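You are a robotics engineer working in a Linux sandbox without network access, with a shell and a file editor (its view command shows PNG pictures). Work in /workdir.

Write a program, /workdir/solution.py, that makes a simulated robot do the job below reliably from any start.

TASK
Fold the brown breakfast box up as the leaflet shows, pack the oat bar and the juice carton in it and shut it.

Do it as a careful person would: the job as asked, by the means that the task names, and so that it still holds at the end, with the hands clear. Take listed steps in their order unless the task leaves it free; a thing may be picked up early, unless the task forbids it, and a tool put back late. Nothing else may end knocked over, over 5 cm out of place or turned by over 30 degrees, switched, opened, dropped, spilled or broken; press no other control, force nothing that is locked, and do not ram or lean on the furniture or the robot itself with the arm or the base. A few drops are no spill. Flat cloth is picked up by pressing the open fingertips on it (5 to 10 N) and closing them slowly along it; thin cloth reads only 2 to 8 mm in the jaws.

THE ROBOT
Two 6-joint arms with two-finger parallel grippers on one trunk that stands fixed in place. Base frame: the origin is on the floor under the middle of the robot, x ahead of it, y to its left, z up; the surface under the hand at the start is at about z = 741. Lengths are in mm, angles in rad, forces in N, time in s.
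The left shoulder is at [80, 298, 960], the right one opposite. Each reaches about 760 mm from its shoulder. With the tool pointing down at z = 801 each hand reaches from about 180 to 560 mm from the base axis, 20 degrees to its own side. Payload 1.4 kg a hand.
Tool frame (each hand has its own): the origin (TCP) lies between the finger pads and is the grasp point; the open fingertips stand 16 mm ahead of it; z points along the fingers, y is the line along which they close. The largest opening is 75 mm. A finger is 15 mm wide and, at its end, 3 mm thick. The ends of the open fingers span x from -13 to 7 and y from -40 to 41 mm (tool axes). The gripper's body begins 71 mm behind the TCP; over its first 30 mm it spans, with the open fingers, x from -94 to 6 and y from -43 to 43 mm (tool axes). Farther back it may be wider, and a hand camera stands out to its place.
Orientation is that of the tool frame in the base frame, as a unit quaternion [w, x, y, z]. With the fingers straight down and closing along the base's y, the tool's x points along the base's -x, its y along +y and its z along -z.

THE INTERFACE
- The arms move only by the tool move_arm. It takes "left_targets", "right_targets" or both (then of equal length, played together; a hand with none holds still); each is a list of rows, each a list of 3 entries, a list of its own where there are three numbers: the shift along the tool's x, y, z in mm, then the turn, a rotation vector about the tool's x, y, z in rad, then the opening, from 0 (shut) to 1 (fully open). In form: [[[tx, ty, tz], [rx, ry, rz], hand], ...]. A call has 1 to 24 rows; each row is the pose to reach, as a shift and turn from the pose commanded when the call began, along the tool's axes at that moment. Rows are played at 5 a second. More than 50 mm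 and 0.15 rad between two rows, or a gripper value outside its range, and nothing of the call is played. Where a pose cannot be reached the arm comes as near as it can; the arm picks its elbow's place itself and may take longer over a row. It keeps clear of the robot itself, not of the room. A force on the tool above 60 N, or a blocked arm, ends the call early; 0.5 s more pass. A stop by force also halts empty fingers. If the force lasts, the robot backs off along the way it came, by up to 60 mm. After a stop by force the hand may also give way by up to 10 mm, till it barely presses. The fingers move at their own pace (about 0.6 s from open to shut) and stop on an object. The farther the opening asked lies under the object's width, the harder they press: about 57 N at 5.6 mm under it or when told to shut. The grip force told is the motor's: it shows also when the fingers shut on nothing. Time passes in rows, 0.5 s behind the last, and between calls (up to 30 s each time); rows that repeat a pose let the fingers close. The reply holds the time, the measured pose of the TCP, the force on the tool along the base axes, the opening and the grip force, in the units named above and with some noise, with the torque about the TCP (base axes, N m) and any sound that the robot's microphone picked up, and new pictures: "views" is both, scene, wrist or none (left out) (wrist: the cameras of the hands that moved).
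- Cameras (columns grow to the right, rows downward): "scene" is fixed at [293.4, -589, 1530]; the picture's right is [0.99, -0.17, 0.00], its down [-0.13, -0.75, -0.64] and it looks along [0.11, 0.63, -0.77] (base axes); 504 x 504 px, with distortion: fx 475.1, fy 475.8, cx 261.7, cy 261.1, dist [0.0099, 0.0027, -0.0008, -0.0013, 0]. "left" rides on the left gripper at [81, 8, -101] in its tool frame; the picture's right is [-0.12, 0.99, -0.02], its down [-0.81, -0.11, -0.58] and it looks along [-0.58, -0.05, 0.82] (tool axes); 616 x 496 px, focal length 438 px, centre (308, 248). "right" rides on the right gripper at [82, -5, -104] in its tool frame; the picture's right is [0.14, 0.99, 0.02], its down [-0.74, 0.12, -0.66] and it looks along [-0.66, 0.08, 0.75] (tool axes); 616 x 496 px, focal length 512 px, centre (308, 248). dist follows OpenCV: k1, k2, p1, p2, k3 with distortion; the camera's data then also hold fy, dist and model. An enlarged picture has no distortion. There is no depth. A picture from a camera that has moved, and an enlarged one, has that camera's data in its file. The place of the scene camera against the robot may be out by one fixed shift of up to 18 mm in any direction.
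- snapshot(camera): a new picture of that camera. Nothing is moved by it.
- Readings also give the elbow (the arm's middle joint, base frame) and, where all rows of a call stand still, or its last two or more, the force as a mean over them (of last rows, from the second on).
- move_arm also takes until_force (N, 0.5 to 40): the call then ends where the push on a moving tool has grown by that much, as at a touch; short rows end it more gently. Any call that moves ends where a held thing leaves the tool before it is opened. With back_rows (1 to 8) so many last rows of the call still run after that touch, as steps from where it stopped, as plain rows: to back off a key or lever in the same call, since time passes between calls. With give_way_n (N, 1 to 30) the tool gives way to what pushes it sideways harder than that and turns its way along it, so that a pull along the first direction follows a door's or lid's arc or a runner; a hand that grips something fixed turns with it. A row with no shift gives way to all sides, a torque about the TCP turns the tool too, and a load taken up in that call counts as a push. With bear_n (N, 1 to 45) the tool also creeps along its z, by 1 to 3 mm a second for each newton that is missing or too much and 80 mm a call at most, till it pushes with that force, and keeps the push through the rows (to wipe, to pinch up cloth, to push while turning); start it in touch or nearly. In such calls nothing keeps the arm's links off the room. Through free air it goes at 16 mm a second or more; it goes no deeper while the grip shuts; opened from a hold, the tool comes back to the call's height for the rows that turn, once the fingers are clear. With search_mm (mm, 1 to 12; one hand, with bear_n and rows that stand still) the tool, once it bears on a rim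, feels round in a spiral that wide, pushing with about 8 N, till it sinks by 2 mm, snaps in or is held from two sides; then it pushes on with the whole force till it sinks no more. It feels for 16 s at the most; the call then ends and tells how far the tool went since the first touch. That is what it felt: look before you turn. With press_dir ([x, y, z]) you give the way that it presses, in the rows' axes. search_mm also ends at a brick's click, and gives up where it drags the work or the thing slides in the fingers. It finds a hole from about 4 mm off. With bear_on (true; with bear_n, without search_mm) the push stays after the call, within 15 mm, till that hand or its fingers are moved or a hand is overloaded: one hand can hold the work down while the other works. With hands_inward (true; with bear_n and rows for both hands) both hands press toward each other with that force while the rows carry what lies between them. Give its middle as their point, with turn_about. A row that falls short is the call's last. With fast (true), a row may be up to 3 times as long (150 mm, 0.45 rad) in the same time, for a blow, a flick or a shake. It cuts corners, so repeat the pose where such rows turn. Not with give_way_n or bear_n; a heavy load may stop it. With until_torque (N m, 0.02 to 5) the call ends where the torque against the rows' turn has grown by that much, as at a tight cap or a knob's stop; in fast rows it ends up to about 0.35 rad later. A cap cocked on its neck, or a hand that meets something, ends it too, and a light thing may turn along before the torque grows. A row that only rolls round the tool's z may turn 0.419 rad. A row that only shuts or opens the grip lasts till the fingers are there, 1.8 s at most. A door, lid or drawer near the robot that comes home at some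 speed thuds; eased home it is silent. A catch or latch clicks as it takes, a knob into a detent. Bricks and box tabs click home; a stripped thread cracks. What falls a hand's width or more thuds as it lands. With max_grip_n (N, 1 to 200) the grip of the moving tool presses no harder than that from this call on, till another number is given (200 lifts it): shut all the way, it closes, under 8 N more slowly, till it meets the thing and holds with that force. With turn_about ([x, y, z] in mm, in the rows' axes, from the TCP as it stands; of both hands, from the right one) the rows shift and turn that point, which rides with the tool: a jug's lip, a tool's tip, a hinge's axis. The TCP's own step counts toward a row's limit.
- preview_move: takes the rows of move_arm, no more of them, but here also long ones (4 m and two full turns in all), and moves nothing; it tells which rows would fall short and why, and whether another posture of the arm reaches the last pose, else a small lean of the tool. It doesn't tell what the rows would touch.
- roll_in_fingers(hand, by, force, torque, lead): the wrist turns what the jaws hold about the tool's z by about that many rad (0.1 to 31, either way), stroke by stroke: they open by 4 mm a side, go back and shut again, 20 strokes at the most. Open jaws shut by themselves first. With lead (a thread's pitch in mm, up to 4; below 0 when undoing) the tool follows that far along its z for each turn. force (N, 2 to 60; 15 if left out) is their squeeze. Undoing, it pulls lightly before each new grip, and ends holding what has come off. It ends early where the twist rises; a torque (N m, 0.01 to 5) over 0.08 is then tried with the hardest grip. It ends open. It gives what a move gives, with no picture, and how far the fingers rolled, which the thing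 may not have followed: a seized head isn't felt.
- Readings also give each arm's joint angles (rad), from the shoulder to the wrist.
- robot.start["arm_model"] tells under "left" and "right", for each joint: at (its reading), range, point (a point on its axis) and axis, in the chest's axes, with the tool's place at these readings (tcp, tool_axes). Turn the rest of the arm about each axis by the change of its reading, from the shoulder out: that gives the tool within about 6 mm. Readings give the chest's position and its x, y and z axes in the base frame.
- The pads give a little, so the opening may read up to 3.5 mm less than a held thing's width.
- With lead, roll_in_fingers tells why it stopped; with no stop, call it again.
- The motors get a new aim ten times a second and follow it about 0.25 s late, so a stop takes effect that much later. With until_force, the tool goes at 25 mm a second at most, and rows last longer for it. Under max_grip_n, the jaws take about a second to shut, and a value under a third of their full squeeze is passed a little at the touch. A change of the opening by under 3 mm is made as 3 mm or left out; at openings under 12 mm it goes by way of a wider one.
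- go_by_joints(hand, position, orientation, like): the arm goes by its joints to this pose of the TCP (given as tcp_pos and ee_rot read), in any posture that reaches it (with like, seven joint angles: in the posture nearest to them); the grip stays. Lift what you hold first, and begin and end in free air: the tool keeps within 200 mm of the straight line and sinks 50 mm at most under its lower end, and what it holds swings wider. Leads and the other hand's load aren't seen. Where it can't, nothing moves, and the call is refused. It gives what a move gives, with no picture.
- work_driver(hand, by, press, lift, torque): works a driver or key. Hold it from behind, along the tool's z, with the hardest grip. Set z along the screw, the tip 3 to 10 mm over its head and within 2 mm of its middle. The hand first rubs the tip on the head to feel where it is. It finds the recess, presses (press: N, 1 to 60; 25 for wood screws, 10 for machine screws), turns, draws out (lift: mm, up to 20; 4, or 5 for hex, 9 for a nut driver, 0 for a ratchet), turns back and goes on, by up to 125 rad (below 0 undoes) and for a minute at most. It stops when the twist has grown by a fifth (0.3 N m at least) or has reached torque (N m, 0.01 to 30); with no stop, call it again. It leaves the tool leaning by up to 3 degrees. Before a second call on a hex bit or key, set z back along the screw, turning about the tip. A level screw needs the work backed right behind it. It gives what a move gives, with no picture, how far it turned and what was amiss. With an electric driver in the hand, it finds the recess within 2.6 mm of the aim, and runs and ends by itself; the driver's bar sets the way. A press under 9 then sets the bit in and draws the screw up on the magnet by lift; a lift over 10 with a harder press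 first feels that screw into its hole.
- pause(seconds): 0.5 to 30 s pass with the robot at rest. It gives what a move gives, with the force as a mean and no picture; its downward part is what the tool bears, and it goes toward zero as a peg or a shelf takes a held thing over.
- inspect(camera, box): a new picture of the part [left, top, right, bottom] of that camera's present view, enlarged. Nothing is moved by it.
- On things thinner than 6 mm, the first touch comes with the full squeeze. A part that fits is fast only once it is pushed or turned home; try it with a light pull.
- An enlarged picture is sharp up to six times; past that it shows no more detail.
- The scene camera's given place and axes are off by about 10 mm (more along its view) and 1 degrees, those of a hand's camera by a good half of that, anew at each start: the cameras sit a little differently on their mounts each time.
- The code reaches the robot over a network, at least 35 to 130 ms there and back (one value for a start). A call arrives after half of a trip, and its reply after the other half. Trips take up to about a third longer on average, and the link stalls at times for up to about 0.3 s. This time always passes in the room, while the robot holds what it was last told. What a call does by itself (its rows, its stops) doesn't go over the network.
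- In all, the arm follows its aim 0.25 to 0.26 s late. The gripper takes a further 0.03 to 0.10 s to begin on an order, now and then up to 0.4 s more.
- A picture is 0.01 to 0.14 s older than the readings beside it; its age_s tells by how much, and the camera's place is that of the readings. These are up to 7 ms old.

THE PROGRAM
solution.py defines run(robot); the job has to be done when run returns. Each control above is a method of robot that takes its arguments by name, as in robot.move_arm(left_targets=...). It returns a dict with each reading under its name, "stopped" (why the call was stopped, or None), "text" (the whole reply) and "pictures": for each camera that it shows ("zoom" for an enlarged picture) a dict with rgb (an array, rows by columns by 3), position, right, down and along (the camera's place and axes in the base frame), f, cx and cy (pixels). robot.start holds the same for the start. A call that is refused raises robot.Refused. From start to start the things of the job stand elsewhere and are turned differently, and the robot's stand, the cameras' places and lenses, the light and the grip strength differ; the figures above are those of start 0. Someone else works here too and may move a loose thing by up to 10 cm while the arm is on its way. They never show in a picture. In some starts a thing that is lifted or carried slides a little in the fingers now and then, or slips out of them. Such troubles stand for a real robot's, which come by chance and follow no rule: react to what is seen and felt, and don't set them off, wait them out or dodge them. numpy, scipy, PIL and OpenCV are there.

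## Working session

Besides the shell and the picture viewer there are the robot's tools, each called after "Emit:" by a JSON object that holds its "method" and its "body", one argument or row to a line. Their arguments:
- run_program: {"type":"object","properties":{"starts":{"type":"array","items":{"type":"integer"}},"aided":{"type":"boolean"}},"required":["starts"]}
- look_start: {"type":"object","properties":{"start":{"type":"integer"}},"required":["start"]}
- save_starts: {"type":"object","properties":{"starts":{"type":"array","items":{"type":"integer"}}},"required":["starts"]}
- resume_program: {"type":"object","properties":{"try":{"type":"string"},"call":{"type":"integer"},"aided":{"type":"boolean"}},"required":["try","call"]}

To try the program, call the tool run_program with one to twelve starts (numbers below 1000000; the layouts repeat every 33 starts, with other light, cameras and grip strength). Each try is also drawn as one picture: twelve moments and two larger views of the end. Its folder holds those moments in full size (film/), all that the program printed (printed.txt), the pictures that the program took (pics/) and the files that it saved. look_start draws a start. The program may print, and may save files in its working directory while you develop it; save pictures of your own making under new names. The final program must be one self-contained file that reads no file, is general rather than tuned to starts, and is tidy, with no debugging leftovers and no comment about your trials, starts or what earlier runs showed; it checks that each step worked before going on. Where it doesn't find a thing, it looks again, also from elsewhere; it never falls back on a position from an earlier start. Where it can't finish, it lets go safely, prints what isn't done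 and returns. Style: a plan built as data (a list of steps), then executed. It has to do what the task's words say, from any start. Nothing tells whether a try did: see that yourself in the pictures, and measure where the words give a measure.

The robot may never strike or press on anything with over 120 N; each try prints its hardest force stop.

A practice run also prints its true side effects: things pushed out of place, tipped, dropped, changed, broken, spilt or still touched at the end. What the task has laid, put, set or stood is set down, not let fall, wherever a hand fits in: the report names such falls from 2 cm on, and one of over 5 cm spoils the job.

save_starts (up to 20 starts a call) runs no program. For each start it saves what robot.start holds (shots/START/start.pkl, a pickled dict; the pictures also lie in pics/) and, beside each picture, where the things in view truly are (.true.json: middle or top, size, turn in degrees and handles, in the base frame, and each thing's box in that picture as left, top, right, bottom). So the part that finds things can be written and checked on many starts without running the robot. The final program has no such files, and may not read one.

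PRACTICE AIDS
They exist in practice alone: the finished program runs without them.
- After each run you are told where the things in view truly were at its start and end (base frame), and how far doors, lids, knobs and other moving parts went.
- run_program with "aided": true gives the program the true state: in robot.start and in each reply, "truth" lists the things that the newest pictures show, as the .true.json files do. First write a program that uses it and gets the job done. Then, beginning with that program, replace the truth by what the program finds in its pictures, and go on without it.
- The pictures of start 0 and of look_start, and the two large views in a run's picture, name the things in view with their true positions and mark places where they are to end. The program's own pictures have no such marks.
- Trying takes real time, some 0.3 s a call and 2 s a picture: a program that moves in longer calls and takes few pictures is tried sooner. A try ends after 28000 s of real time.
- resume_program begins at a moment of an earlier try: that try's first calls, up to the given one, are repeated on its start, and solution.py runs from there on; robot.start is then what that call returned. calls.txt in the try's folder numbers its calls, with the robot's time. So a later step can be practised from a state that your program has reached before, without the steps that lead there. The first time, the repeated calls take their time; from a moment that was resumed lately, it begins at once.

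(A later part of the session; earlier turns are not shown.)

```bash
cd /workdir && cat src/f_job.py src/g_prepare.py src/z_plan.py w/dev.py w/dry.py w/ed.py
```

```text
# ----------------------------------------------------------------------------------- the job

ON_TABLE = (8, 8, 1, .3, .3, 2)  # how far a box that stands on the table may be off


class Job:
    """The robot, what it knows of the things, and the moves and looks that the steps are made of."""

    def __init__(self, robot):
        self.rig = Rig(robot)
        self.arms = self.rig.arms
        self.cameras = {side: Camera(arm, robot.start["pictures"][arm.name]) for side, arm in self.arms.items()}
        self.items = breakfast()
        self.box = None
        self.level = 755.  # the table is no higher than this, till it has been seen
        self.far = 640.  # up to here the table is known to be free of the leaflet's stand

    def blocks(self):
        table = Block(shift(500, 0, self.level - 50), np.array([400, 900, 50]))
        stand = Block(shift(self.far + 20, 0, self.level) @ ry(20) @ shift(50, 0, 200), np.array([50, 450, 200]))
        things = [item.block() for item in self.items.values() if item.pose is not None]
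        return [table, stand] + things + (self.box.blocks() if self.box else [])

    def stand_at(self, x, y, angle):
        return shift(x, y, self.level) @ rz(angle)

    def bearing(self, side, point):
        """The direction from a point to an arm's shoulder."""
        x, y = self.arms[side].shoulder[:2] - point[:2]
        return np.degrees(np.arctan2(y, x))

    def fly(self, side, pose, opening=None):
        self.rig.travel(self.arms[side], pose, self.blocks(), opening)

    def reach(self, side, pose, opening=None):
        """Goes through free air to a pose in the box frame."""
        self.fly(side, self.box.pose @ pose, opening)

    def rest(self, side):
        self.fly(side, shift(290, -390 * side, 950) @ aim(180), FULL)

    def go(self, side, *path, **options):
        """Goes straight through waypoints in the box frame."""
        self.together({side: path}, **options)

    def together(self, paths, frame=None, **options):
        frame = self.box.pose if frame is None else frame
        self.rig.move({self.arms[side]: path for side, path in paths.items()}, frame, **options)

    def view(self, side):
        name = NAMES[side]
        picture = self.rig.call("snapshot", camera=name)["pictures"][name]
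        return View(self.cameras[side], picture, self.arms[-side])

    def face(self, side, point, swing=0, lean_toward=0, lean=0, distance=300):
        """Aims a camera at a point, from as near to the given way as the arm can.

        The swing and the lean's direction count from the bearing of the shoulder.
        """
        arm, bearing = self.arms[side], self.bearing(side, point)
        router = Router(arm, self.arms[-side], self.blocks(), FULL)
        for ease, more in ((1, 0), (.85, 0), (.85, 10), (.6, 10), (.6, -15), (.4, 20), (0, 25), (0, 40)):
            orientation = aim(bearing + side * swing * ease, bearing + side * lean_toward * ease, lean + more)
            pose = self.cameras[side].tip_to_see(point, orientation, distance)
            q = arm.solve(pose)
            if q is not None and q[1] > -.4 and .45 < q[2] < 2.8 and router.gaps(q[None]).min() > 25:
                self.fly(side, pose, FULL)
                return True
        return False

    def look(self, sides, loose=ON_TABLE, creases=None, steps=None):
        """Finds the box anew from where the hands are."""
        views = [self.view(side) for side in sides]
        fit = Fit(search(self.box, views, steps) if steps else self.box, views, loose, creases)
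        if fit.support() < .7:
            wide = search(self.box, views, {"x": 25, "y": 25, "turn": 6, **(steps or {})})
            fit = max(fit, Fit(wide, views, loose, creases), key=lambda fit: fit.agrees.sum())
        return self.adopt(fit)

    def adopt(self, fit):
        if fit.support() < .5:
            raise Trouble("the box does not look as expected")
        self.box = fit.box
        return fit


# ------------------------------------------------------------------------------ getting ready

# For the right hand: where its camera stands and which way it looks.
SURVEY = [(350, -220, -85), (250, -350, -10), (230, -150, 15), (300, -300, 80)]
# For the right hand: the offset of the point looked at, swing, way of the lean, lean, distance.
TOUR = [(90, 0, 90, 35, 40, 290), (90, 0, 60, 70, 20, 340), (90, 0, 90, 0, 50, 290), (0, 0, 80, 0, 30, 320),
        (0, -110, 60, -70, 50, 280), (60, 0, 90, -70, 50, 280), (0, -60, 0, -30, 10, 330), (60, 0, -90, -70, 20, 300),
        (60, 0, -90, 0, 0, 320), (90, 0, -90, 0, 40, 290), (0, -110, -90, 35, 50, 280), (0, -110, -30, 70, 50, 330),
        (0, 40, -90, 70, 55, 280)]


def survey(job, side):
    views = []
    for x, y, way in SURVEY:
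        job.fly(side, shift(x + 80 * cos(way), side * (y + 80 * sin(way)), 975) @ aim(180 + side * way, 180, 3), FULL)
        views.append(job.view(side))
    job.rest(side)
    return views


def learn_the_place(job):
    """Finds the flat blank and the two things, and calibrates both arms on the blank."""
    for side in sorted(NAMES, key=lambda side: side * job.arms[side].goal[1, 3]):
        job.rest(side)
    views = {side: survey(job, side) for side in NAMES}
    for side, camera in job.cameras.items():
        camera.learn_white(views[side])
    rough, _ = find_flat(views[1] + views[-1], shift(380, 0, 740), 280, range(-180, 180, 4))
    calibration = Calibration(list(job.cameras.values()), rough)
    middle = apply(rough, (0, 40, 0))
    for side, camera in job.cameras.items():
        for dx, dy, *way in TOUR:
            point = np.clip(middle[0], 370, 410) + dx, side * (np.clip(side * middle[1] - 60, -150, 30) + dy), 740
            if job.face(side, np.array(point), *way):
                views[side].append(job.view(side))
                calibration.add(views[side][-1])
        job.rest(side)
        camera.arm.learn_lag(views[side])
    if min(map(calibration.agreeing, job.cameras.values())) < 7:
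        raise Trouble("the views of the blank do not agree")
    job.box, job.level = Box(calibration.place), calibration.place[2, 3]
    job.far = max(farthest(job.box.pose) + 8, 630)
    for arm in job.arms.values():
        arm.goal = arm.base @ arm.tool(arm.true_joints(arm.wanted)) @ TIP
    for view in views[1] + views[-1]:
        view.pose = view.camera.pose(view)
    for item in job.items.values():
        guess_item(job, item, views[1] + views[-1])


def farthest(pose):
    return max((panel.outline @ pose[0, :2]).max() for panel in PANELS.values()) + pose[0, 3]


def guess_item(job, item, views):
    """Takes the place that the most views agree on."""
    spots = [spot for view in views if (spot := item.spot(view, job.level))]
    if spots:
        def backing(spot):
            return sum(merit * max(0, 1 - norm(place - spot[1]) / 70) for merit, place, _ in spots)
        item.pose = shift(*max(spots, key=backing)[1])
    return bool(spots)


def side_of(item):
    return 1 if item.pose[1, 3] < 0 else -1


def find_item(job, item):
    """Measures a thing from close by, and looks round for it if it is not there."""
    for _ in range(4):
        error = np.inf
        if item.pose is not None:
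            side = side_of(item)
            views = [job.view(side) for swing in (55, -55) if job.face(side, item.pose[:3, 3], swing, distance=290)]
            error = item.measure(views, job.level)
        if error < 2.5:
            return
        if np.isinf(error):
            for side in NAMES:
                job.rest(side)
            guess_item(job, item, survey(job, 1) + survey(job, -1))
    raise Trouble(f"the {item.name} is not to be found")


def grip_pose(item, flip, lean, slant=0):
    """The fingertips' pose in a thing's own frame, for a grip across its middle."""
    orientation = rz(flip) @ rx(slant) @ aim(0, 0, lean)
    height = 6.5 + .1 * lean + (item.size[1] / 2 + 10) * abs(sin(slant))
    along = orientation[:3, 2]
    return shift(*(0, 0, item.size[2] / 2) + along * (height - item.size[2] / 2) / along[2]) @ orientation


def take(job, item, grip, lift):
    """Grips a thing and lifts it. Gives up, with the hand above it, if it has been moved meanwhile."""
    side, before = side_of(item), item.pose
    arm, opening = job.arms[side], min(item.size[1] + 24, FULL)
    job.fly(side, before @ grip @ shift(z=-45), opening)
    job.go(side, grip, frame=before, speed=50)
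    job.rig.settle(arm)
    job.go(side, At(opening=0), dwell=7, max_grip_n=item.grip)
    if not holds(job, side, item):
        job.go(side, At(opening=opening), At(), grip @ shift(z=-45), frame=before, max_grip_n=200)
        return False
    job.go(side, At(shift(z=lift) @ grip, force=(0, 0, item.weight)), frame=before, speed=40)
    return True


def holds(job, side, item):
    return -8 < job.arms[side].width - item.size[1] < 14


def put_aside(job, name):
    """Moves a thing, just above the table, to where it is out of the way and easy to take."""
    item = job.items[name]
    for _ in range(4):
        find_item(job, item)
        side = side_of(item)
        arm, place = job.arms[side], np.array([535, -385 * side])
        goal = job.stand_at(*place, job.bearing(side, place))
        if apart(goal, item.pose)[0] < 25 and abs(wrap(heading(item.pose) - heading(goal), 180)) < 35:
            return job.rest(side)
        options = []
        for flip, lean, slant in itertools.product((0, 180), (-10, 5, 20, 35), (0, 7, -7, 14, -14, 22, -22)):
            grip = grip_pose(item, flip, lean, slant)
            way = [blend(item.pose, goal @ rz(-flip), share) @ shift(z=12) @ grip for share in np.linspace(0, 1, 6)]
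            poses = [item.pose @ grip @ shift(z=-45), item.pose @ grip] + way
            postures = [arm.solve(pose) for pose in poses]
            if all(q is not None and q[2] > .45 for q in postures):
                room = Router(arm, job.arms[-side], job.blocks()[1:2], FULL).gaps(np.array(postures)).min()
                options.append((2 * abs(slant) + abs(lean - 12) / 3 + 3 * max(0, 20 - room), grip, way))
        if not options:
            raise Trouble(f"the {name} is out of reach")
        _, grip, way = min(options, key=lambda option: option[0])
        if take(job, item, grip, 12):
            job.go(side, *[At(pose, force=(0, 0, item.weight)) for pose in way], frame=np.eye(4), speed=90)
            job.go(side, shift(z=-12) @ way[-1], frame=np.eye(4), speed=30)
            job.go(side, At(opening=FULL), At(), At(), arm.goal @ shift(z=-50), frame=np.eye(4), max_grip_n=200)
            item.pose = goal
    raise Trouble(f"the {name} is still in the way")


PRESS_POINTS = [(0, -95, 0), (0, 100, 0), (0, 200, 0), (0, 290, 0)] + [
    (side * x, y, 0) for side in NAMES for x, y in ((215, 0), (140, 0), (70, -95), (70, 100), (120, 210))]


def look_at_blank(job):
    views = [job.view(side) for side in NAMES
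             if job.face(side, apply(job.box.pose, (0, 40, 0)) - (0, 100 * side, 0), distance=320)]
    rough, _ = find_flat(views, job.box.pose, 140, range(-40, 41, 4))
    job.adopt(Fit(Box(job.stand_at(*rough[:2, 3], heading(rough))), views, (8, 8, .01, .01, .01, 3), idle=.5))


def square_blank(job):
    """Slides and turns the blank under two fingertips till its lid points away from the robot."""
    target = job.stand_at(min(job.far - 330, 385), 0, -90)
    for _ in range(7):
        look_at_blank(job)
        start = job.box.pose
        distance, angle = apart(start, target)
        if distance < 12 and angle < 3:
            return
        stages = [blend(start, target, share) for share in np.linspace(0, min(1, 38 / max(angle, 1)), 6)]
        stages = [shift(min(0, job.far - farthest(stage))) @ stage for stage in stages]
        paths = {side: press_path(job, side, stages) for side in NAMES}
        for side, path in paths.items():
            job.fly(side, shift(z=25) @ path[0].pose, 0)
        job.together(paths, frame=np.eye(4), speed=55)
        job.box = Box(stages[-1])
    raise Trouble("the blank does not slide into place")


def press_path(job, side, stages):
    """Waypoints that press a fingertip on the blank, take it through the stages and lift it off."""
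    def misplacement(point):
        return max(norm(apply(stage, point)[:2] - (390, stage[1, 3] * .6 - 190 * side)) for stage in stages)

    points = [apply(stage, min(PRESS_POINTS, key=misplacement)) + (0, 0, 5) for stage in stages]
    bearing = job.bearing(side, points[2])
    poses = [shift(*point) @ aim(bearing, bearing, 20) for point in points]
    press = np.array([0, 0, -3.5])
    path = [At(poses[0]), At(poses[0], force=press)]
    for pose, before, after in zip(poses, [points[0]] + points, [points[1]] + points[1:]):
        path.append(At(pose, force=press + 1.6 * unit(after - before)))
    return path + [path[-1], At(poses[-1], force=press), At(shift(z=25) @ poses[-1])]


# ---------------------------------------------------------------------------------- the plan

Step = namedtuple("Step", "title action arguments", defaults=((),))

PLAN = [
    Step("find the things and calibrate", learn_the_place),
    Step("put the oat bar aside", put_aside, ("oat bar",)),
    Step("put the juice carton aside", put_aside, ("juice carton",)),
    Step("square the blank", square_blank),
]


def run(robot):
    job = Job(robot)
    for number, step in enumerate(PLAN):
        try:
            step.action(job, *step.arguments)
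        except Trouble as trouble:
            print(f"Stopped: {trouble}. Not done: " + "; ".join(rest.title for rest in PLAN[number:]) + ".")
            return
# development harness: state persistence, truth comparison, montage
exec(open('/workdir/w/hd.py').read());import os,traceback
short=lambda n:''.join(w[0] for w in n.split()) if n not in('flap','lid') else n
class Dev:n=0;truth={};ims=[];fits=[];W=None;log=None;verbose=0;job=None;fresh=set()
def say(*a,loud=0):
    if Dev.log is None:Dev.log=open('log.txt','w')
    print(*a,file=Dev.log,flush=True)
    if loud or Dev.verbose:print(*a)
_call=Rig.call
def call(s,control,**kw):
    r=_call(s,control,**kw);Dev.n+=1
    t=[l for l in r['text'].split('\n') if l and not l.startswith(('left_','right_','chest','time_s','taken')) and 'joints allow' not in l]
    if t or r['stopped']:say('   !!',Dev.n,t,r['stopped'] or '')
    if r.get('truth'):
        if control!='snapshot' or Dev.moved:Dev.truth={}
        Dev.truth.update({t['name'].replace('brown breakfast box','').strip().replace('tuck flap','flap').replace('lid wing','wing'):t for t in r['truth']})
    Dev.moved=control!='snapshot'
    return r
Rig.call=call;Dev.moved=1
def true_box():
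    T=Dev.truth
    if '' not in T:return None
    t=T[''];Q=[(complex(*p),complex(*T[n]['pivot'][:2])) for n,p in(('front wall',(0,-66.5)),('back wall',(0,66.5)),('left outer wall',(-108.3,0)),('right outer wall',(108.3,0))) if n in T]+[(0,complex(*t['centre'][:2]))]
    a,c=np.array(Q).T;z=((c-c.mean())*np.conj(a-a.mean())).sum()+3300*np.exp(1j*np.radians(t['yaw']));z/=abs(z);o=c.mean()-z*a.mean()
    return shift(o.real,o.imag,t['centre'][2]-1.5)@rz(np.degrees(np.angle(z)))
def addim(im,label=''):
    im=im[::-1,::-1].copy();cv2.putText(im,f'{Dev.n} {label}',(4,34),0,1.2,(255,255,0),3);Dev.ims.append(im)
def flush():
    cv2.imwrite('/workdir/w/m.png',np.zeros((8,8),'uint8'))
    if Dev.ims:
        n=len(Dev.ims)
        for f in('m.png','/workdir/w/m.png'):montage(Dev.ims,2 if n<5 else 3 if n<10 else 4 if n<21 else 5 if n<31 else 6,1100 if n<21 else 1300,f)
        for i,im in enumerate(Dev.ims):cv2.imwrite(f'o{i:02}.jpg',im[...,::-1])
def report(box,was=None):
    o='';B=true_box()
    if was is not None:D=inv(was.pose)@box.pose;o+=f'moved {D[:3,3]} {heading(D):.1f} '
    if B is not None and Dev.W is not None:D=inv(Dev.W@B)@box.pose;o+=f"ERR {D[:3,3]} {heading(D):.1f}"+(f" t{Dev.truth['']['tilt']}" if Dev.truth['']['tilt'] else '')
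    for n in CREASES:
        t=Dev.truth.get(n,{}).get('now');e=box.angles[n]
        if (t is not None and abs(t-e)>3.5) or (was is not None and abs(e-Dev.last.get(n,0))>4):o+=f" {short(n)}={e:.0f}"+('' if t is None else f'({t:.0f})');Dev.last[n]=e
    return o
Dev.last={}
_adopt=Job.adopt
def adopt(s,fit,*a,**k):
    say(f'   # {Dev.n} {fit.support():.2f}/{fit.agrees.sum()}',report(fit.box,s.box))
    for v in fit.views:addim(overlay(v,fit.box))
    if Dev.keep:
        V=[copy.deepcopy(v) for v in fit.views]
        for v in V:v.raw=v.raw.astype('float16')
        dump((Dev.n,V,s.box,fit.box,Dev.truth,Dev.W),f'fit{Dev.n:03}.pkl')
    return _adopt(s,fit,*a,**k)
Job.adopt=adopt;Dev.keep=0
def peek(job,side,box=True):
    v=job.view(side);say(f'   o {Dev.n}',report(job.box));addim(overlay(v,job.box if box else None))
def scene(job,p=(0,0,60),half=100):
    c=job.rig.call('snapshot',camera='scene')['pictures']['scene'];d=apply(job.box.pose,p)-c['position'];z=d@c['along']
    u,v=np.clip(np.array([d@c['right'],d@c['down']])/z*c['f']+(c['cx'],c['cy']),half,504-half)
    im=job.rig.call('inspect',camera='scene',box=[int(u-half),int(v-half),int(u+half),int(v+half)])['pictures']['zoom']['rgb'];addim(cv2.resize(im[49:-49],(616,496))[::-1,::-1]);say(f'   s {Dev.n}',report(job.box))
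_measure=Item.measure
def measure(s,views,level,*a,**k):
    e=_measure(s,views,level,*a,**k);t=Dev.truth.get(s.name);o=''
    if t and Dev.W is not None and s.pose is not None:o=f"ERR {(s.block().pose[:3,3]-apply(Dev.W,t['centre']))} {wrap(heading(s.pose)-heading(Dev.W)-t['yaw']-90*(s.name[0]=='j'),180):.0f} true size {t['size']}"
    say(f'   i {Dev.n} {s.name} {e:.1f}',*([] if s.pose is None else [s.pose[:2,3],round(heading(s.pose)),s.size]),o)
    for v in views[-1:]:
        im=overlay(v,None)
        if s.pose is not None:cv2.polylines(im,[cv2.convexHull(v.project(apply(s.pose,s.CORNERS*s.size))[0].astype('int32'))],1,(255,0,255),2)
        if Dev.items:addim(im)
    return e
Item.measure=measure;Dev.items=1
_tog=Job.together
def together(s,paths,frame=None,**kw):
    _tog(s,paths,frame,**kw);F=inv(s.box.pose if frame is None else frame);o=[]
    for k in paths:
        a=s.arms[k];g,J=a.statics(a.q);fr=a.friction*(FRICTION+LOAD_FRICTION*abs(g));f=np.linalg.lstsq((J[:3]/STIFFNESS/fr).T,(a.command-a.q+a.sag*g/STIFFNESS)/fr-a.motion,rcond=None)[0]
        o.append(f"{a.name[0]} {(F@a.goal)[:3,3].round().astype(int)} e{(F@a.tip()-F@a.goal)[:3,3]} f{F[:3,:3]@f} w{a.width}")
    if Dev.moves:say(Dev.n,' | '.join(o))
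Job.together=together;Dev.moves=1
class Pk(pickle.Pickler):
    def persistent_id(s,o):
        if isinstance(o,type) and globals().get(o.__name__) is o and o.__name__ in('Job','Rig','Arm','Camera','View','Box','Item','Block','At'):return o.__name__
        if o is Dev.robot:return 'robot'
        if callable(o) and getattr(o,'__name__','')=='<lambda>':return 'lambda'
class Un(pickle.Unpickler):
    def persistent_load(s,k):return Dev.robot if k=='robot' else None if k=='lambda' else globals()[k]
Dev.robot=object()
def dump(o,f):Pk(open(f,'wb')).dump(o)
def undump(f):return Un(open(f,'rb')).load()
def mark(job,name):
    dump((job,Dev.W,Dev.n,Dev.last),f'state_{Dev.n}.pkl');say(f'== {Dev.n}: {name}')
def restore(run,n):
    job,Dev.W,Dev.n,Dev.last=undump(glob.glob(f'/workdir/runs/{run}*/state_{n}.pkl')[0])
    for k,i in breakfast().items():
        for a in('colour','grip','weight'):setattr(job.items[k],a,getattr(i,a))
    return job
def develop(robot,first=0,last=99,resume=None,after=None,**opt):
    Dev.robot=robot
    for k,v in opt.items():setattr(Dev,k,v)
    job=restore(*resume) if resume else Job(robot);Dev.job=job;t=time.time()
    try:
        for i,step in list(enumerate(PLAN))[first:last]:
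            mark(job,f'{i} {step.title}');step.action(job,*step.arguments)
            if i==0:
                T=[k for k in robot.start.get('truth',[]) if k['name'].startswith('brown')];Dev.truth={t['name'][20:]:t for t in T};B=true_box()
                if B is None:job.face(1,job.box.pose[:3,3]);job.view(1);B=true_box();job.rest(1)
                if B is not None:Dev.W=job.box.pose@inv(B)
                say('box',job.box.pose[:3,3],round(heading(job.box.pose)),'far',round(job.far))
                for a in job.arms.values():say(a.errors,a.friction,a.sag*100)
        mark(job,'end')
        if after:after(job);mark(job,'end2')
        say(f'done {time.time()-t:.0f}s',loud=1)
    except Trouble as e:say('TROUBLE',Dev.n,e,[f'{f.name}:{f.lineno}' for f in traceback.extract_tb(e.__traceback__) if '/src/' in f.filename][:3],loud=1)
    except Exception:say(traceback.format_exc()[-900:],loud=1)
    flush()
# mock robot: the world is whatever the program believes
exec(open('/workdir/solution.py').read())
os.makedirs('/tmp/dry',exist_ok=True);os.chdir('/tmp/dry')
STIFFNESS[:]=1e9;FRICTION[:]=1e-9;LOAD_FRICTION[:]=0
FING=np.array([(x,t/2,14-s,t/2) for s in(1.5,4,7,10,14,18,23,28,34,41,49,58,68,78) for t in[np.interp(s,[0,15,35,65],[3,5.5,12,23])] for w in[np.interp(s,[0,15,35,80],[11,15,27,90])] for x in np.linspace(6-t/2,6-w+t/2,4)])
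def polydist(P,Q):
    E=np.roll(Q,-1,0)-Q;D=P[:,None]-Q;t=((D*E).sum(-1)/(E*E).sum(-1)).clip(0,1);d=norm(D-t[...,None]*E,axis=-1).min(1)
    c=((D[...,1]<0)!=(D[...,1]<E[:,1]))&(D[...,0]<E[:,0]*D[...,1]/np.where(E[:,1]==0,1,E[:,1]));return np.where(c.sum(1)%2,0,d)
LAB=[f'f{14-z:.0f}' for z in FING[:,2]]*2+['cam' if s[0]==6 and s[1]>20 else f'L{s[0]:.0f}' for s in BALLS[:-12]]
def fine(job,a,q,op,box=None,skip=0):
    T=a.base@a.tool(a.true_joints(q));S=np.vstack([FING*[1,s,1,1]+[0,s*op/2,0,0] for s in(1,-1)]);W=a.balls(q,op)
    P=np.vstack([apply(T,S[:,:3]),W[:-12]]);r=np.r_[S[:,3]-999*(14-S[:,2]<skip),BALLS[:-12,4]];d=P[:,2]-r-job.level;out={'table':(d.min(),LAB[d.argmin()])}
    for k,F in (box or job.box).panels().items():
        Q=apply(inv(F),P);d=np.hypot(polydist(Q[:,:2],PANELS[k].outline),Q[:,2]-1.5)-1.5-r;out[short(k)]=(d.min(),LAB[d.argmin()])
    for k,b in [('trunk',TRUNK),('stand',job.blocks()[1])]+[(n[:3],i.block()) for n,i in job.items.items() if i.pose is not None]:
        d=norm(np.maximum(abs(apply(inv(b.pose),P))-b.half,0),axis=1)-r;d[len(S):len(S)+6]=99;out[k]=(d.min(),LAB[d.argmin()])
    return out
_play=Rig.play
def play(s,rows,**kw):
    job=Dev.job
    if job.box is not None:
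        for a in rows:
            o=s.arms[-a.side];R=[(a.command,rows[a][0][1])]+rows[a];G=[]
            for i,(p,q) in enumerate(zip(R,R[1:])):
                for t in(.5,1):
                    g=fine(job,a,p[0]+(q[0]-p[0])*t,q[1]);d=norm(a.balls(*q)[:,None]-o.balls(*(rows[o][i] if o in rows else (o.command,o.opening))),axis=-1)-BALLS[:,4]-BALLS[:,4:5];g['arm']=(d.min(),'');G.append(g)
            out=[]
            for k in G[0]:
                i=np.argmin([g[k][0] for g in G]);d,n=G[i][k]
                if d<(18 if k in('arm','trunk','stand') else 7):out.append(f'{k}:{d:.0f}{n}@{(i+1)/len(G):.1f}')
            m=min(min((q-LOWEST).min(),(HIGHEST-q).min()) for q,_ in rows[a])
            if m<.15:out.append(f'joint:{m:.2f}')
            if out and Dev.gaps:say('  gap',Dev.n+1,a.name[0],[f'{f.name}:{f.lineno}' for f in traceback.extract_stack() if '/src/' in f.filename and f.filename[13]>'f'][-1:],*out)
    _play(s,rows,**kw)
    for a in rows:
        a.q=a.command.copy();a.width=a.opening or 2.2
        for i in job.items.values():
            if not a.opening and i.pose is not None and apart(a.goal,i.pose)[0]<30:Mock.held[a.side]=i.size[1]
        if a.opening:Mock.held.pop(a.side,0)
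        a.width=Mock.held.get(a.side,a.width)
    s.clicks+=1
Rig.play=play;Dev.gaps=1
class Mock:
    class Refused(Exception):pass
    held={}
    def __init__(s):s.start=pickle.load(open('/workdir/shots/6/start.pkl','rb'))
    def __getattr__(s,k):return lambda **kw:dict(text='',stopped=None)
    def snapshot(s,camera):
        job=Dev.job;c=job.cameras[1 if camera=='right' else -1];C=c.arm.tool(c.arm.q)@c.on_tool
        p=dict(position=C[:3,3],right=C[:3,0],down=C[:3,1],along=C[:3,2],f=480,cx=308,cy=248,rgb=np.zeros((496,616,3),'uint8'));v=View(c,p,job.arms[-c.arm.side])
        px=np.mgrid[.5:496:2,.5:616:2][::-1].reshape(2,-1).T;P=(job.box or Box(shift(400,60,740)@rz(-130))).panels();R=v.rays(px);L=ray_lengths(P,v.pose[:3,3],R)
        col=[np.array([150,124,98])*(.8+.2*abs(F[2,2])+.1*abs(F[0,2])) for F in P.values()]+[(40,110,60),(230,120,30),(170,170,170)];L=[L]
        for i,y in zip(job.items.values(),(380,-350)):
            b=i.block() if i.pose is not None else Block(shift(400,y,740+i.size[2]/2),i.size/2);o=apply(inv(b.pose),v.pose[:3,3]);w=R@b.pose[:3,:3]+1e-9;lo,hi=(-b.half-o)/w,(b.half-o)/w
            e,l=np.minimum(lo,hi).max(1),np.maximum(lo,hi).min(1);L.append(np.where((e<l)&(e>0),e,np.inf)[:,None])
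        p['rgb']=cv2.resize(np.array(col)[np.hstack(L+[np.full((len(R),1),1e8)]).argmin(1)].reshape(248,308,3).astype('uint8'),(616,496))
        return dict(text='',stopped=None,pictures={camera:p})
scene=lambda *a,**k:0
_dev=develop
develop=lambda r,*a,**k:_dev(r,*a,**{**k,'verbose':1,'moves':0,'keep':0,**eval('dict(%s)'%','.join(sys.argv[1:]))})
if __name__=='__main__':run(Mock())
def rep(f,*pairs):
    f='/workdir/src/'+f if '/' not in f else f;s=open(f).read()
    for a,b in zip(pairs[::2],pairs[1::2]):
        assert s.count(a)==1,(s.count(a),a);s=s.replace(a,b)
    open(f,'w').write(s)
def redef(f,text):
    """replace (or append) the top-level defs/classes, or indented methods, given in text"""
    import re
    f='/workdir/src/'+f if '/' not in f else f;s=open(f).read();text=text.strip('\n');ind=re.match(' *',text).group()
    for part in re.split(r'\n\n+(?=%s(?:def|class) )'%ind,text):
        head=re.match(r' *(def|class) \w+',part).group();m=list(re.finditer(r'^%s\b.*\n(?:\n*%s .*\n)*'%(head,ind),s,re.M));assert len(m)<2,head
        if m:s=s[:m[0].start()]+part.rstrip('\n')+'\n'+s[m[0].end():]
        else:s+=('\n' if ind else '\n\n')+part.rstrip('\n')+'\n'
    open(f,'w').write(s)
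```

```bash
cd /workdir && cat w/hd.py w/mo.py; grep -n "^def \|^class " w/lab.py | cut -c1-150; ls runs/067_start1 runs/067_start1/pics | head -80 | tr '\n' ' '
```

```text
exec(open('/workdir/w/mo.py').read());import pickle,glob,time,sys
for f_ in sorted(glob.glob('/workdir/src/[a-z]_*.py')):exec(compile(open(f_).read(),f_,'exec'))
np.set_printoptions(suppress=True,precision=1,linewidth=220)
import numpy as np,cv2
def montage(ims,c,W=1200,f='/workdir/w/m.png'):
    P=list(ims)+[ims[0]*0]*(-len(ims)%c);M=np.vstack([np.hstack(P[i:i+c]) for i in range(0,len(P),c)]);k=min(1,W/M.shape[1])
    cv2.imwrite(f,cv2.resize(M[...,::-1],None,fx=k,fy=k,interpolation=cv2.INTER_AREA))
def overlay(view,box,col=(0,255,0),im=None):
    if im is None:
        im=(view.raw/view.camera.white*170).clip(0,255).astype('uint8');e=cv2.morphologyEx(view.hidden.astype('uint8'),cv2.MORPH_GRADIENT,np.ones((2,2)));im[e>0]=(0,120,255)
    if box is not None:
        P=box.panels();pts,_,pan,rim=Fit.landmarks(P,view.pose[:3,3]);uv,d=view.project(pts);ok=(d>30)&(abs(uv).max(1)<1000)
        ok[ok]=ray_lengths(P,view.pose[:3,3],view.rays(uv[ok])).min(1)>d[ok]-6
        for p in uv[ok]:cv2.circle(im,np.round(p*16).astype(int),22,col,-1,cv2.LINE_AA,4)
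    return im
4:def jaxes(h,F):return [-SIDE[h]*F[0][:3,2],F[1][:3,1],F[2][:3,1],F[3][:3,1],SIDE[h]*F[4][:3,0],SIDE[h]*F[5][:3,2]]
5:def grav(h,q):
9:def jac(h,q):
14:def ori(az,ld=0,lean=0):
16:class Arm:
28:class Lab:
120:def sin(d):return np.sin(np.radians(d))
121:def cos(d):return np.cos(np.radians(d))
122:def wz(b,h,y,half=50):
130:def drag(b,h,G,f=4):
139:def finger(b,p,R,side,op):return b.P(p,R)@pose([0,-side*op/2,0],np.eye(3))
140:def flick(b,h,E,nd,H,A,push=5,op=50,lean=10,back=0):
152:def hold(b,h,p,o,f=22,op=75):
154:def up(b,h,dz=30):
157:def balls(h,q,op):
159:def clear(Q):
164:def play(s,rows,**kw):
170:class Dry:
186:def ear_lift(b,h,sx,sy,A,beta,E=45,az=-90,to=None):
199:def _panels():
214:def folded(ang):
220:def polydist(P,Q):
225:def gaps(b,h,q,op):
234:def play2(s,rows,**kw):
245:def expect(b,**k):
249:def dinit(s,*a):
253:def chk(b,h):
255:def back_push(b,A0,A1,wait=25):
270:def front_push(b,A1,F,wait,X=-25,first=0):
281:def mori(sx,az,ld,lean):return ori(az,ld,lean) if sx>0 else ori(180-az,180-ld,lean)
282:def ear_pose(b,sx,sy,W,E,d=47,h=20,off=4):
286:def ear_sweep(b,sx,sy,W,E0,E1=145,wait=10):
293:def side_roll(b,sx,I0=15,Y=-8,fin=True):
307:def carry(b,to,W=92):
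311:def side_fn(b,sx,Y=0,back=30):
318:def side_up(b,sx):
324:def ear_grip(sx,sy,W,E,beta,cam=1,d=16,r=30,out=0):
328:def zoomat(b,h,p,half=60):
332:def angs(b,h,*names):
334:def side_wall(b,sx,G,fhold=6):
352:def wall_hold(b,sx,to=None):
357:def release(b,sx,op=30):
359:def wing(b,sx,Yl=69,z=150,lam=60):
367:def flap_fold(b,sx,A=95,W=88.7,lean=70):
373:def wing_grip(sx,L,w,beta=45,d=45,s=82,out=0):
376:def flap_fold(b,sx,A=75,W=88.7,lean=55,X=35):
382:def wings(b,to,L1=45,beta=45):
389:def wings(b,to,beta=36):
395:def wings_in(b,L1=66,W=104):
403:def flap_in(b,L0=35,f0=36):
413:def lid_press(b,F=15):
417:def wings(b,to,L1=37,beta=45):
437:def pack(b,h,c,yaw,size,grip,at,lean=20,yl=0):
444:def nudge(b,h,X,w):
447:def back_up(b,sx,to,A=66):
461:def front_up(b,sx,A=105):
471:def front_press(b,sx,A1=160,F=20,X=-35):
runs/067_start1: calls.txt film film.png log.txt m.png o00.jpg o01.jpg o02.jpg o03.jpg o04.jpg o05.jpg o06.jpg pics printed.txt solution.py state_0.pkl state_100.pkl state_82.pkl  runs/067_start1/pics: 000_left.json 000_left.png 000_right.json 000_right.png 000_scene.json 000_scene.png 007_right.json 007_right.png 010_right.json 010_right.png 012_right.json 012_right.png 015_right.json 015_right.png 019_left.json 019_left.png 021_left.json 021_left.png 024_left.json 024_left.png 026_left.json 026_left.png 032_right.json 032_right.png 035_right.json 035_right.png 039_right.json 039_right.png 041_right.json 041_right.png 044_right.json 044_right.png 046_right.json 046_right.png 049_right.json 049_right.png 051_right.json 051_right.png 054_right.json 054_right.png 057_right.json 057_right.png 059_right.json 059_right.png 062_right.json 062_right.png 064_right.json 064_right.png 071_left.json 071_left.png 073_left.json 073_left.png 077_left.json 077_left.png 079_left.json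 079_left.png 082_left.json 082_left.png 084_left.json 
```

```bash
cd /workdir && sed -n 14,156p w/lab.py
```

```text
def ori(az,ld=0,lean=0):
    return rv(np.radians(lean)*np.array([-np.sin(np.radians(ld)),np.cos(np.radians(ld)),0]))@Rz(az+180)@DOWN
class Arm:
    def __init__(s,h,r):
        s.h=h;s.cal=np.array(CAL6[h]);s.q=ik(h,read(r,h));s.cmd=s.q.copy();s.des=s.q.copy();s.dir=np.zeros(6);s.op=75.;s.force=np.zeros(3);s.goal=s.tip(s.q);s.trim=np.zeros(6)
    def base(s):
        c=np.array([60,300*SIDE[s.h],900]);R=rv(s.cal[:3]/1e3);return pose(c-R@c+s.cal[3:6],R)
    def tip(s,q): return s.base()@fk(s.h,q+s.cal[12:]/1e3+FLEX*grav(s.h,q))@TIP
    def solve(s,T):
        q=ik(s.h,inv(s.base())@T@inv(TIP))
        if q is None:raise RuntimeError(f'unreachable {s.h} {T[:3,3]}')
        q=q-s.cal[12:]/1e3;q=q-FLEX*grav(s.h,q)
        if min((q-LO).min(),(HI-q).min())<.06:raise RuntimeError(f'limit {s.h} {T[:3,3]} {q}')
        return q
class Lab:
    def __init__(s,robot):
        s.r=robot;s.last=robot.start;s.n=0;s.pics=[]
        if robot.start.get('time_s',1)>0:
            key=s.key(robot.start)
            best=min(((abs(k[0]-key[0])*3+abs(np.subtract(k[1:],key[1:])).sum(),f,v) for f in sorted(glob.glob('/workdir/runs/*/state.pkl'))[::-1][:40] for k,v in pickle.load(open(f,'rb')).items()),key=lambda e:e[0])
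            s.restore(best[2]);print('resumed',best[:2])
        else:
            s.a={h:Arm(h,robot.start) for h in SIDE};s.B=None;s.truth(robot.start,0)
        s.states={}
    def key(s,r): return (r['time_s'],tuple(r['left_tcp_pos']),tuple(r['right_tcp_pos']))
    def restore(s,d):
        arms,s.B=pickle.loads(d);s.a={}
        for h in SIDE:s.a[h]=Arm.__new__(Arm);s.a[h].__dict__.update(arms[h])
    def note(s,r):
        s.last=r;s.n+=1
        for h in SIDE:s.a[h].q=ik(h,read(r,h))
        t=[l for l in r['text'].split('\n') if not l.startswith(('left_','right_','chest','time_s')) and 'joints allow' not in l]
        if t or r['stopped']:print('   !!',s.n,t,r['stopped'])
        s.states[s.key(r)]=pickle.dumps(({h:a.__dict__ for h,a in s.a.items()},s.B));pickle.dump(s.states,open('state.pkl','wb'))
    def truth(s,r,pr=1,upd=0):
        out=[];T={t['name'][20:]:t for t in r.get('truth',[]) if t['name'].startswith('brown')}
        if '' in T:
            t=T[''];Q=[(complex(*p),complex(*T[n]['pivot'][:2])) for n,p in(('front wall',(0,-66.5)),('back wall',(0,66.5)),('left outer wall',(-108.3,0)),('right outer wall',(108.3,0))) if n in T]+[(0,complex(*t['centre'][:2]))]
            a,c=np.array(Q).T;z=((c-c.mean())*np.conj(a-a.mean())).sum()+3300*np.exp(1j*np.radians(t['yaw']));z/=abs(z);o=c.mean()-z*a.mean()
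            B=pose([o.real,o.imag,t['centre'][2]-1.5],Rz(np.degrees(np.angle(z))))
            if s.B is None:s.B=B
            D=inv(s.B)@B;out.append(f" box {D[:3,3]} {np.degrees(logR(D[:3,:3])[2]):.1f} t{t['tilt']}")
            if upd:B[2,3]=s.B[2,3];s.B=B
        s.ang=getattr(s,'ang',{})
        for n,t in T.items():
            if 'now' in t:
                k=''.join(w[0] for w in n.split())
                if abs(t['now']-s.ang.get(k,0))>1.5:out.append(k+f"={t['now']:.0f}");s.ang[k]=t['now']
        if pr:print('   #',s.n,' '.join(sorted(out)))
    def sync(s,h,T):
        a=s.a[h];q=a.solve(T);M=fk(h,q);Q=Rot.from_matrix(M[:3,:3]).as_quat()
        r=s.r.go_by_joints(hand=h,position=M[:3,3].tolist(),orientation=[Q[3],*Q[:3]]);a.cmd=q.copy();a.des=q.copy();a.goal=T;a.dir*=0;s.note(r)
    def P(s,p,*o): return s.B@pose(p,ori(*o) if np.ndim(o[0])==0 else o[0])
    def go(s,L=None,R=None,v=150,w=.6,pr=1,hold=0,**kw):
        """L,R: list of waypoints (pose, opening mm, force in box axes)"""
        g={h:([W] if not isinstance(W,list) else W) for h,W in(('left',L),('right',R)) if W is not None}
        rows={h:[] for h in g}
        for i in range(max(map(len,g.values()))):
            seg={}
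            for h in g:
                a=s.a[h];W=g[h][min(i,len(g[h])-1)];W=W if isinstance(W,tuple) else (W,)
                seg[h]=(a.goal,a.op,a.force,a.goal if W[0] is None else W[0],a.op if len(W)<2 or W[1] is None else W[1],np.zeros(3) if len(W)<3 else s.B[:3,:3]@W[2])
            n=int(np.ceil(max(1,*[max(np.linalg.norm(e[3][:3,3]-e[0][:3,3])/v,np.linalg.norm(logR(e[0][:3,:3].T@e[3][:3,:3]))/w,np.linalg.norm(e[5]-e[2])/20)*5 for e in seg.values()])))
            for k in range(1,n+1):
                new={}
                for h,e in seg.items():
                    a=s.a[h];t=k/n;a.goal=mix(e[0],e[3],t);a.op=e[4];a.force=e[2]*(1-t)+e[5]*t
                    q=a.solve(a.goal);a.dir=np.clip(a.dir+(q-a.des)/.002,-1,1);a.des=q;tau=jac(h,q).T@a.force
                    new[h]=q+a.dir*(F0+F1*abs(grav(h,q)-tau))+tau/KP+a.trim
                prev={h:rows[h][-1][0] if rows[h] else s.a[h].cmd for h in g};D=[inv(fk(h,prev[h]))@fk(h,new[h]) for h in g]
                m=int(np.ceil(max(1,*[max(np.linalg.norm(d[:3,3])/48,np.linalg.norm(logR(d[:3,:3]))/.145) for d in D])))
                for h in g:rows[h]+=[(prev[h]+(new[h]-prev[h])*(j+1)/m,s.a[h].op) for j in range(m)]
        for h in g:rows[h]+=rows[h][-1:]*hold
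        s.play(rows,**kw)
        if pr:
            for h in g:s.show(h)
    def play(s,rows,**kw):
        for k in range(0,len(next(iter(rows.values()))),24):
            args={}
            for h in rows:
                a=s.a[h];I=inv(fk(h,a.cmd));D=[(I@fk(h,q),o) for q,o in rows[h][k:k+24]]
                args[h+'_targets']=[[T[:3,3].tolist(),logR(T[:3,:3]).tolist(),o/75] for T,o in D];a.cmd=rows[h][k:k+24][-1][0]
            s.note(s.r.move_arm(**args,**kw))
    def show(s,h):
        a=s.a[h];T=a.tip(a.q);I=inv(s.B);f=np.linalg.lstsq((jac(h,a.q)/KP/(F0+F1*abs(grav(h,a.q)))).T,(a.cmd-a.q)/(F0+F1*abs(grav(h,a.q)))-a.dir,rcond=None)[0]
        print(s.n,h[0],(I@a.goal)[:3,3],'err',I[:3,:3]@(T[:3,3]-a.goal[:3,3]),'f',I[:3,:3]@f,'op',s.last[h+'_opening'])
    def settle(s,h,n=2):
        a=s.a[h]
        for i in range(n):
            e=a.des-a.q
            if np.linalg.norm(jac(h,a.q)@e)<.0008:break
            big=abs(e)>np.array([1,1,1,2,2,6])*1.2e-3;same=np.sign(e)*a.dir>.9;fr=F0+F1*abs(grav(h,a.q))
            c=np.where(big,np.where(same,a.cmd+e,a.des+np.sign(e)*fr),a.cmd);a.dir=np.where(big,np.sign(e),a.dir)
            s.play({h:[((a.cmd+c)/2,a.op),(c,a.op)]})
        s.show(h)
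    def look(s,p=(0,0,30),half=70,cam=None,upd=0):
        if cam: r=s.r.snapshot(camera=cam);im=cv2.resize(r['pictures'][cam]['rgb'][::-1,::-1][:,60:-60],(504,504))
        else:
            if not hasattr(s,'sc'):s.sc=s.r.snapshot(camera='scene')['pictures']['scene'];s.n+=1
            r=zoom(s.r,(s.B@np.r_[p,1])[:3],half,s.sc);im=r['pictures']['zoom']['rgb'].copy()
        return s.add(r,im,upd)
    def add(s,r,im,upd=0):
        s.n+=1;s.truth(r,upd=upd);cv2.putText(im,str(s.n),(4,22),0,.8,(255,255,0),2);s.pics.append(im)
        c=3 if len(s.pics)<7 else 4 if len(s.pics)<17 else 5
        P=s.pics+[im*0]*(-len(s.pics)%c);M=np.vstack([np.hstack(P[i:i+c]) for i in range(0,len(P),c)]);f=min(1,1100/M.shape[1])
        cv2.imwrite('/workdir/w/m.png',cv2.resize(M[...,::-1],None,fx=f,fy=f,interpolation=cv2.INTER_AREA));return r
def sin(d):return np.sin(np.radians(d))
def cos(d):return np.cos(np.radians(d))
def wz(b,h,y,half=50):
    if not hasattr(b,'wc'):b.wc={}
    if h not in b.wc:
        p=b.r.snapshot(camera=h)['pictures'][h];b.n+=1
        b.wc[h]=(inv(pose(p['position'],np.array([p['right'],p['down'],p['along']]).T))@fk(h,b.a[h].q),p['f'])
    M,f=b.wc[h];Q=M@[3,y,10,1];u,v=Q[:2]/Q[2]*f+(308,248)
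    r=b.r.inspect(camera=h,box=[int(u-half),int(v-half*.8),int(u+half),int(v+half*.8)]);b.add(r,cv2.resize(r['pictures']['zoom']['rgb'][::-1,::-1][:,60:-60],(504,504)))

def drag(b,h,G,f=4):
    k=h[0].upper();o=(-90,0,0);go=lambda W,**kw:b.go(**{k:W},pr=0,**kw)
    for i in range(4):
        D=inv(b.B)@G;d=np.linalg.norm(D[:2,3])
        if d<12 and abs(logR(D[:3,:3])[2])<.04:break
        p=np.array([0,60,0.]);u=D[:3,3]/d
        go([(b.P(p+[0,0,40],*o),75),b.P(p+[0,0,8],*o)]);go((b.P(p+[0,0,3],*o),75,[0,0,-f]),v=30)
        b.B=mix(b.B,G,1.7);go([(None,75,u*1.5+[0,0,-f]),(b.P(p+[0,0,3],*o),75,u*2+[0,0,-f]),(None,75),b.P(p+[0,0,40],*o)],v=60)
        b.B=G;b.look(cam=h,upd=1);b.pics=[]
def finger(b,p,R,side,op):return b.P(p,R)@pose([0,-side*op/2,0],np.eye(3))
def flick(b,h,E,nd,H,A,push=5,op=50,lean=10,back=0):
    """E edge point, nd azimuth of outward normal, H hinge foot point"""
    k=h[0].upper();go=lambda W,**kw:b.go(**{k:W},pr=0,**kw);a=b.a[h]
    n=np.array([cos(nd),sin(nd),0]);E=np.r_[E,0.];H=np.r_[H,0.]
    az=max((nd+90,nd-90),key=lambda z:cos(z-(-45 if h=='right' else -135)));R=Rx(back)@ori(az,nd,lean);side=np.sign(R[:,1]@n)
    F=lambda p:finger(b,p,R,side,op);tip=lambda:(inv(b.B)@a.tip(a.q)@[0,side*op/2,0,1])[:3]
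    ax=np.cross(E-H,[0,0,1]);ax/=np.linalg.norm(ax);M=lambda t:rv(ax*np.radians(t));Z=np.array([0,0,1.])
    go([(F(E+5*n+40*Z),op),F(E+5*n+15*Z)]);go(F(E+5*n+6*Z),v=30);t=[tip()]
    go([(F(E+4*n),op,-1.5*Z),(F(E),op,-push*n-2.5*Z),(None,op,-push*n-1*Z),(None,op,-push*n),(None,op,-push*n+1*Z)],v=30);t.append(tip())
    go([(F(H+M(t)@(E-H)),op,M(t)@(-push*n+Z)) for t in np.linspace(0,A,6)[1:]],v=60);t.append(tip())
    print('flick',h,E,[np.array([(p-E)@n,p[2]]) for p in t]);b.look(cam=h)
    p=H+M(A)@(E-H);go([F(p+15*n),F(E+10*n+(p[2]+15)*Z)]);b.look(cam=h,upd=1)
def hold(b,h,p,o,f=22,op=75):
    dz=op/2*abs(ori(*o)[2,1]);b.go(**{h[0].upper():[(b.P([*p,30+dz],*o),op),b.P([*p,8+dz],*o),b.P([*p,3+dz],*o),(None,op,[0,0,-4]),(None,op,[0,0,-f])]})
def up(b,h,dz=30):
    T=b.a[h].goal.copy();T[2,3]+=dz;b.go(**{h[0].upper():[(None,),T]},pr=0)
SPH=np.array([(1,0,0,z,44) for z in(130,200,264)]+[(2,x,0,60,r) for x,r in((30,36),(80,35),(125,35),(165,35),(205,42),(248,48))]+[(3,44,0,-36,37),(3,71,0,-76,38),(4,5,0,0,37),(6,-43,0,-145,33),(6,-44,0,-110,32)]+[(6,x,y,-88,15) for x in(-82,-8) for y in(-30,30)]+[(6,x,0,z,r) for x,z,r in((25,-108,9),(45,-110,8),(65,-114,8),(90,-118,17))]+[(6,x,y*s,z,r) for s in(-1,1) for x,y,z,r in((0,1,8,5),(-3,2,-5,6),(-10,4,-22,10),(-3,10,-52,12),(-40,8,-50,12),(-82,12,-65,10))],float)
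```

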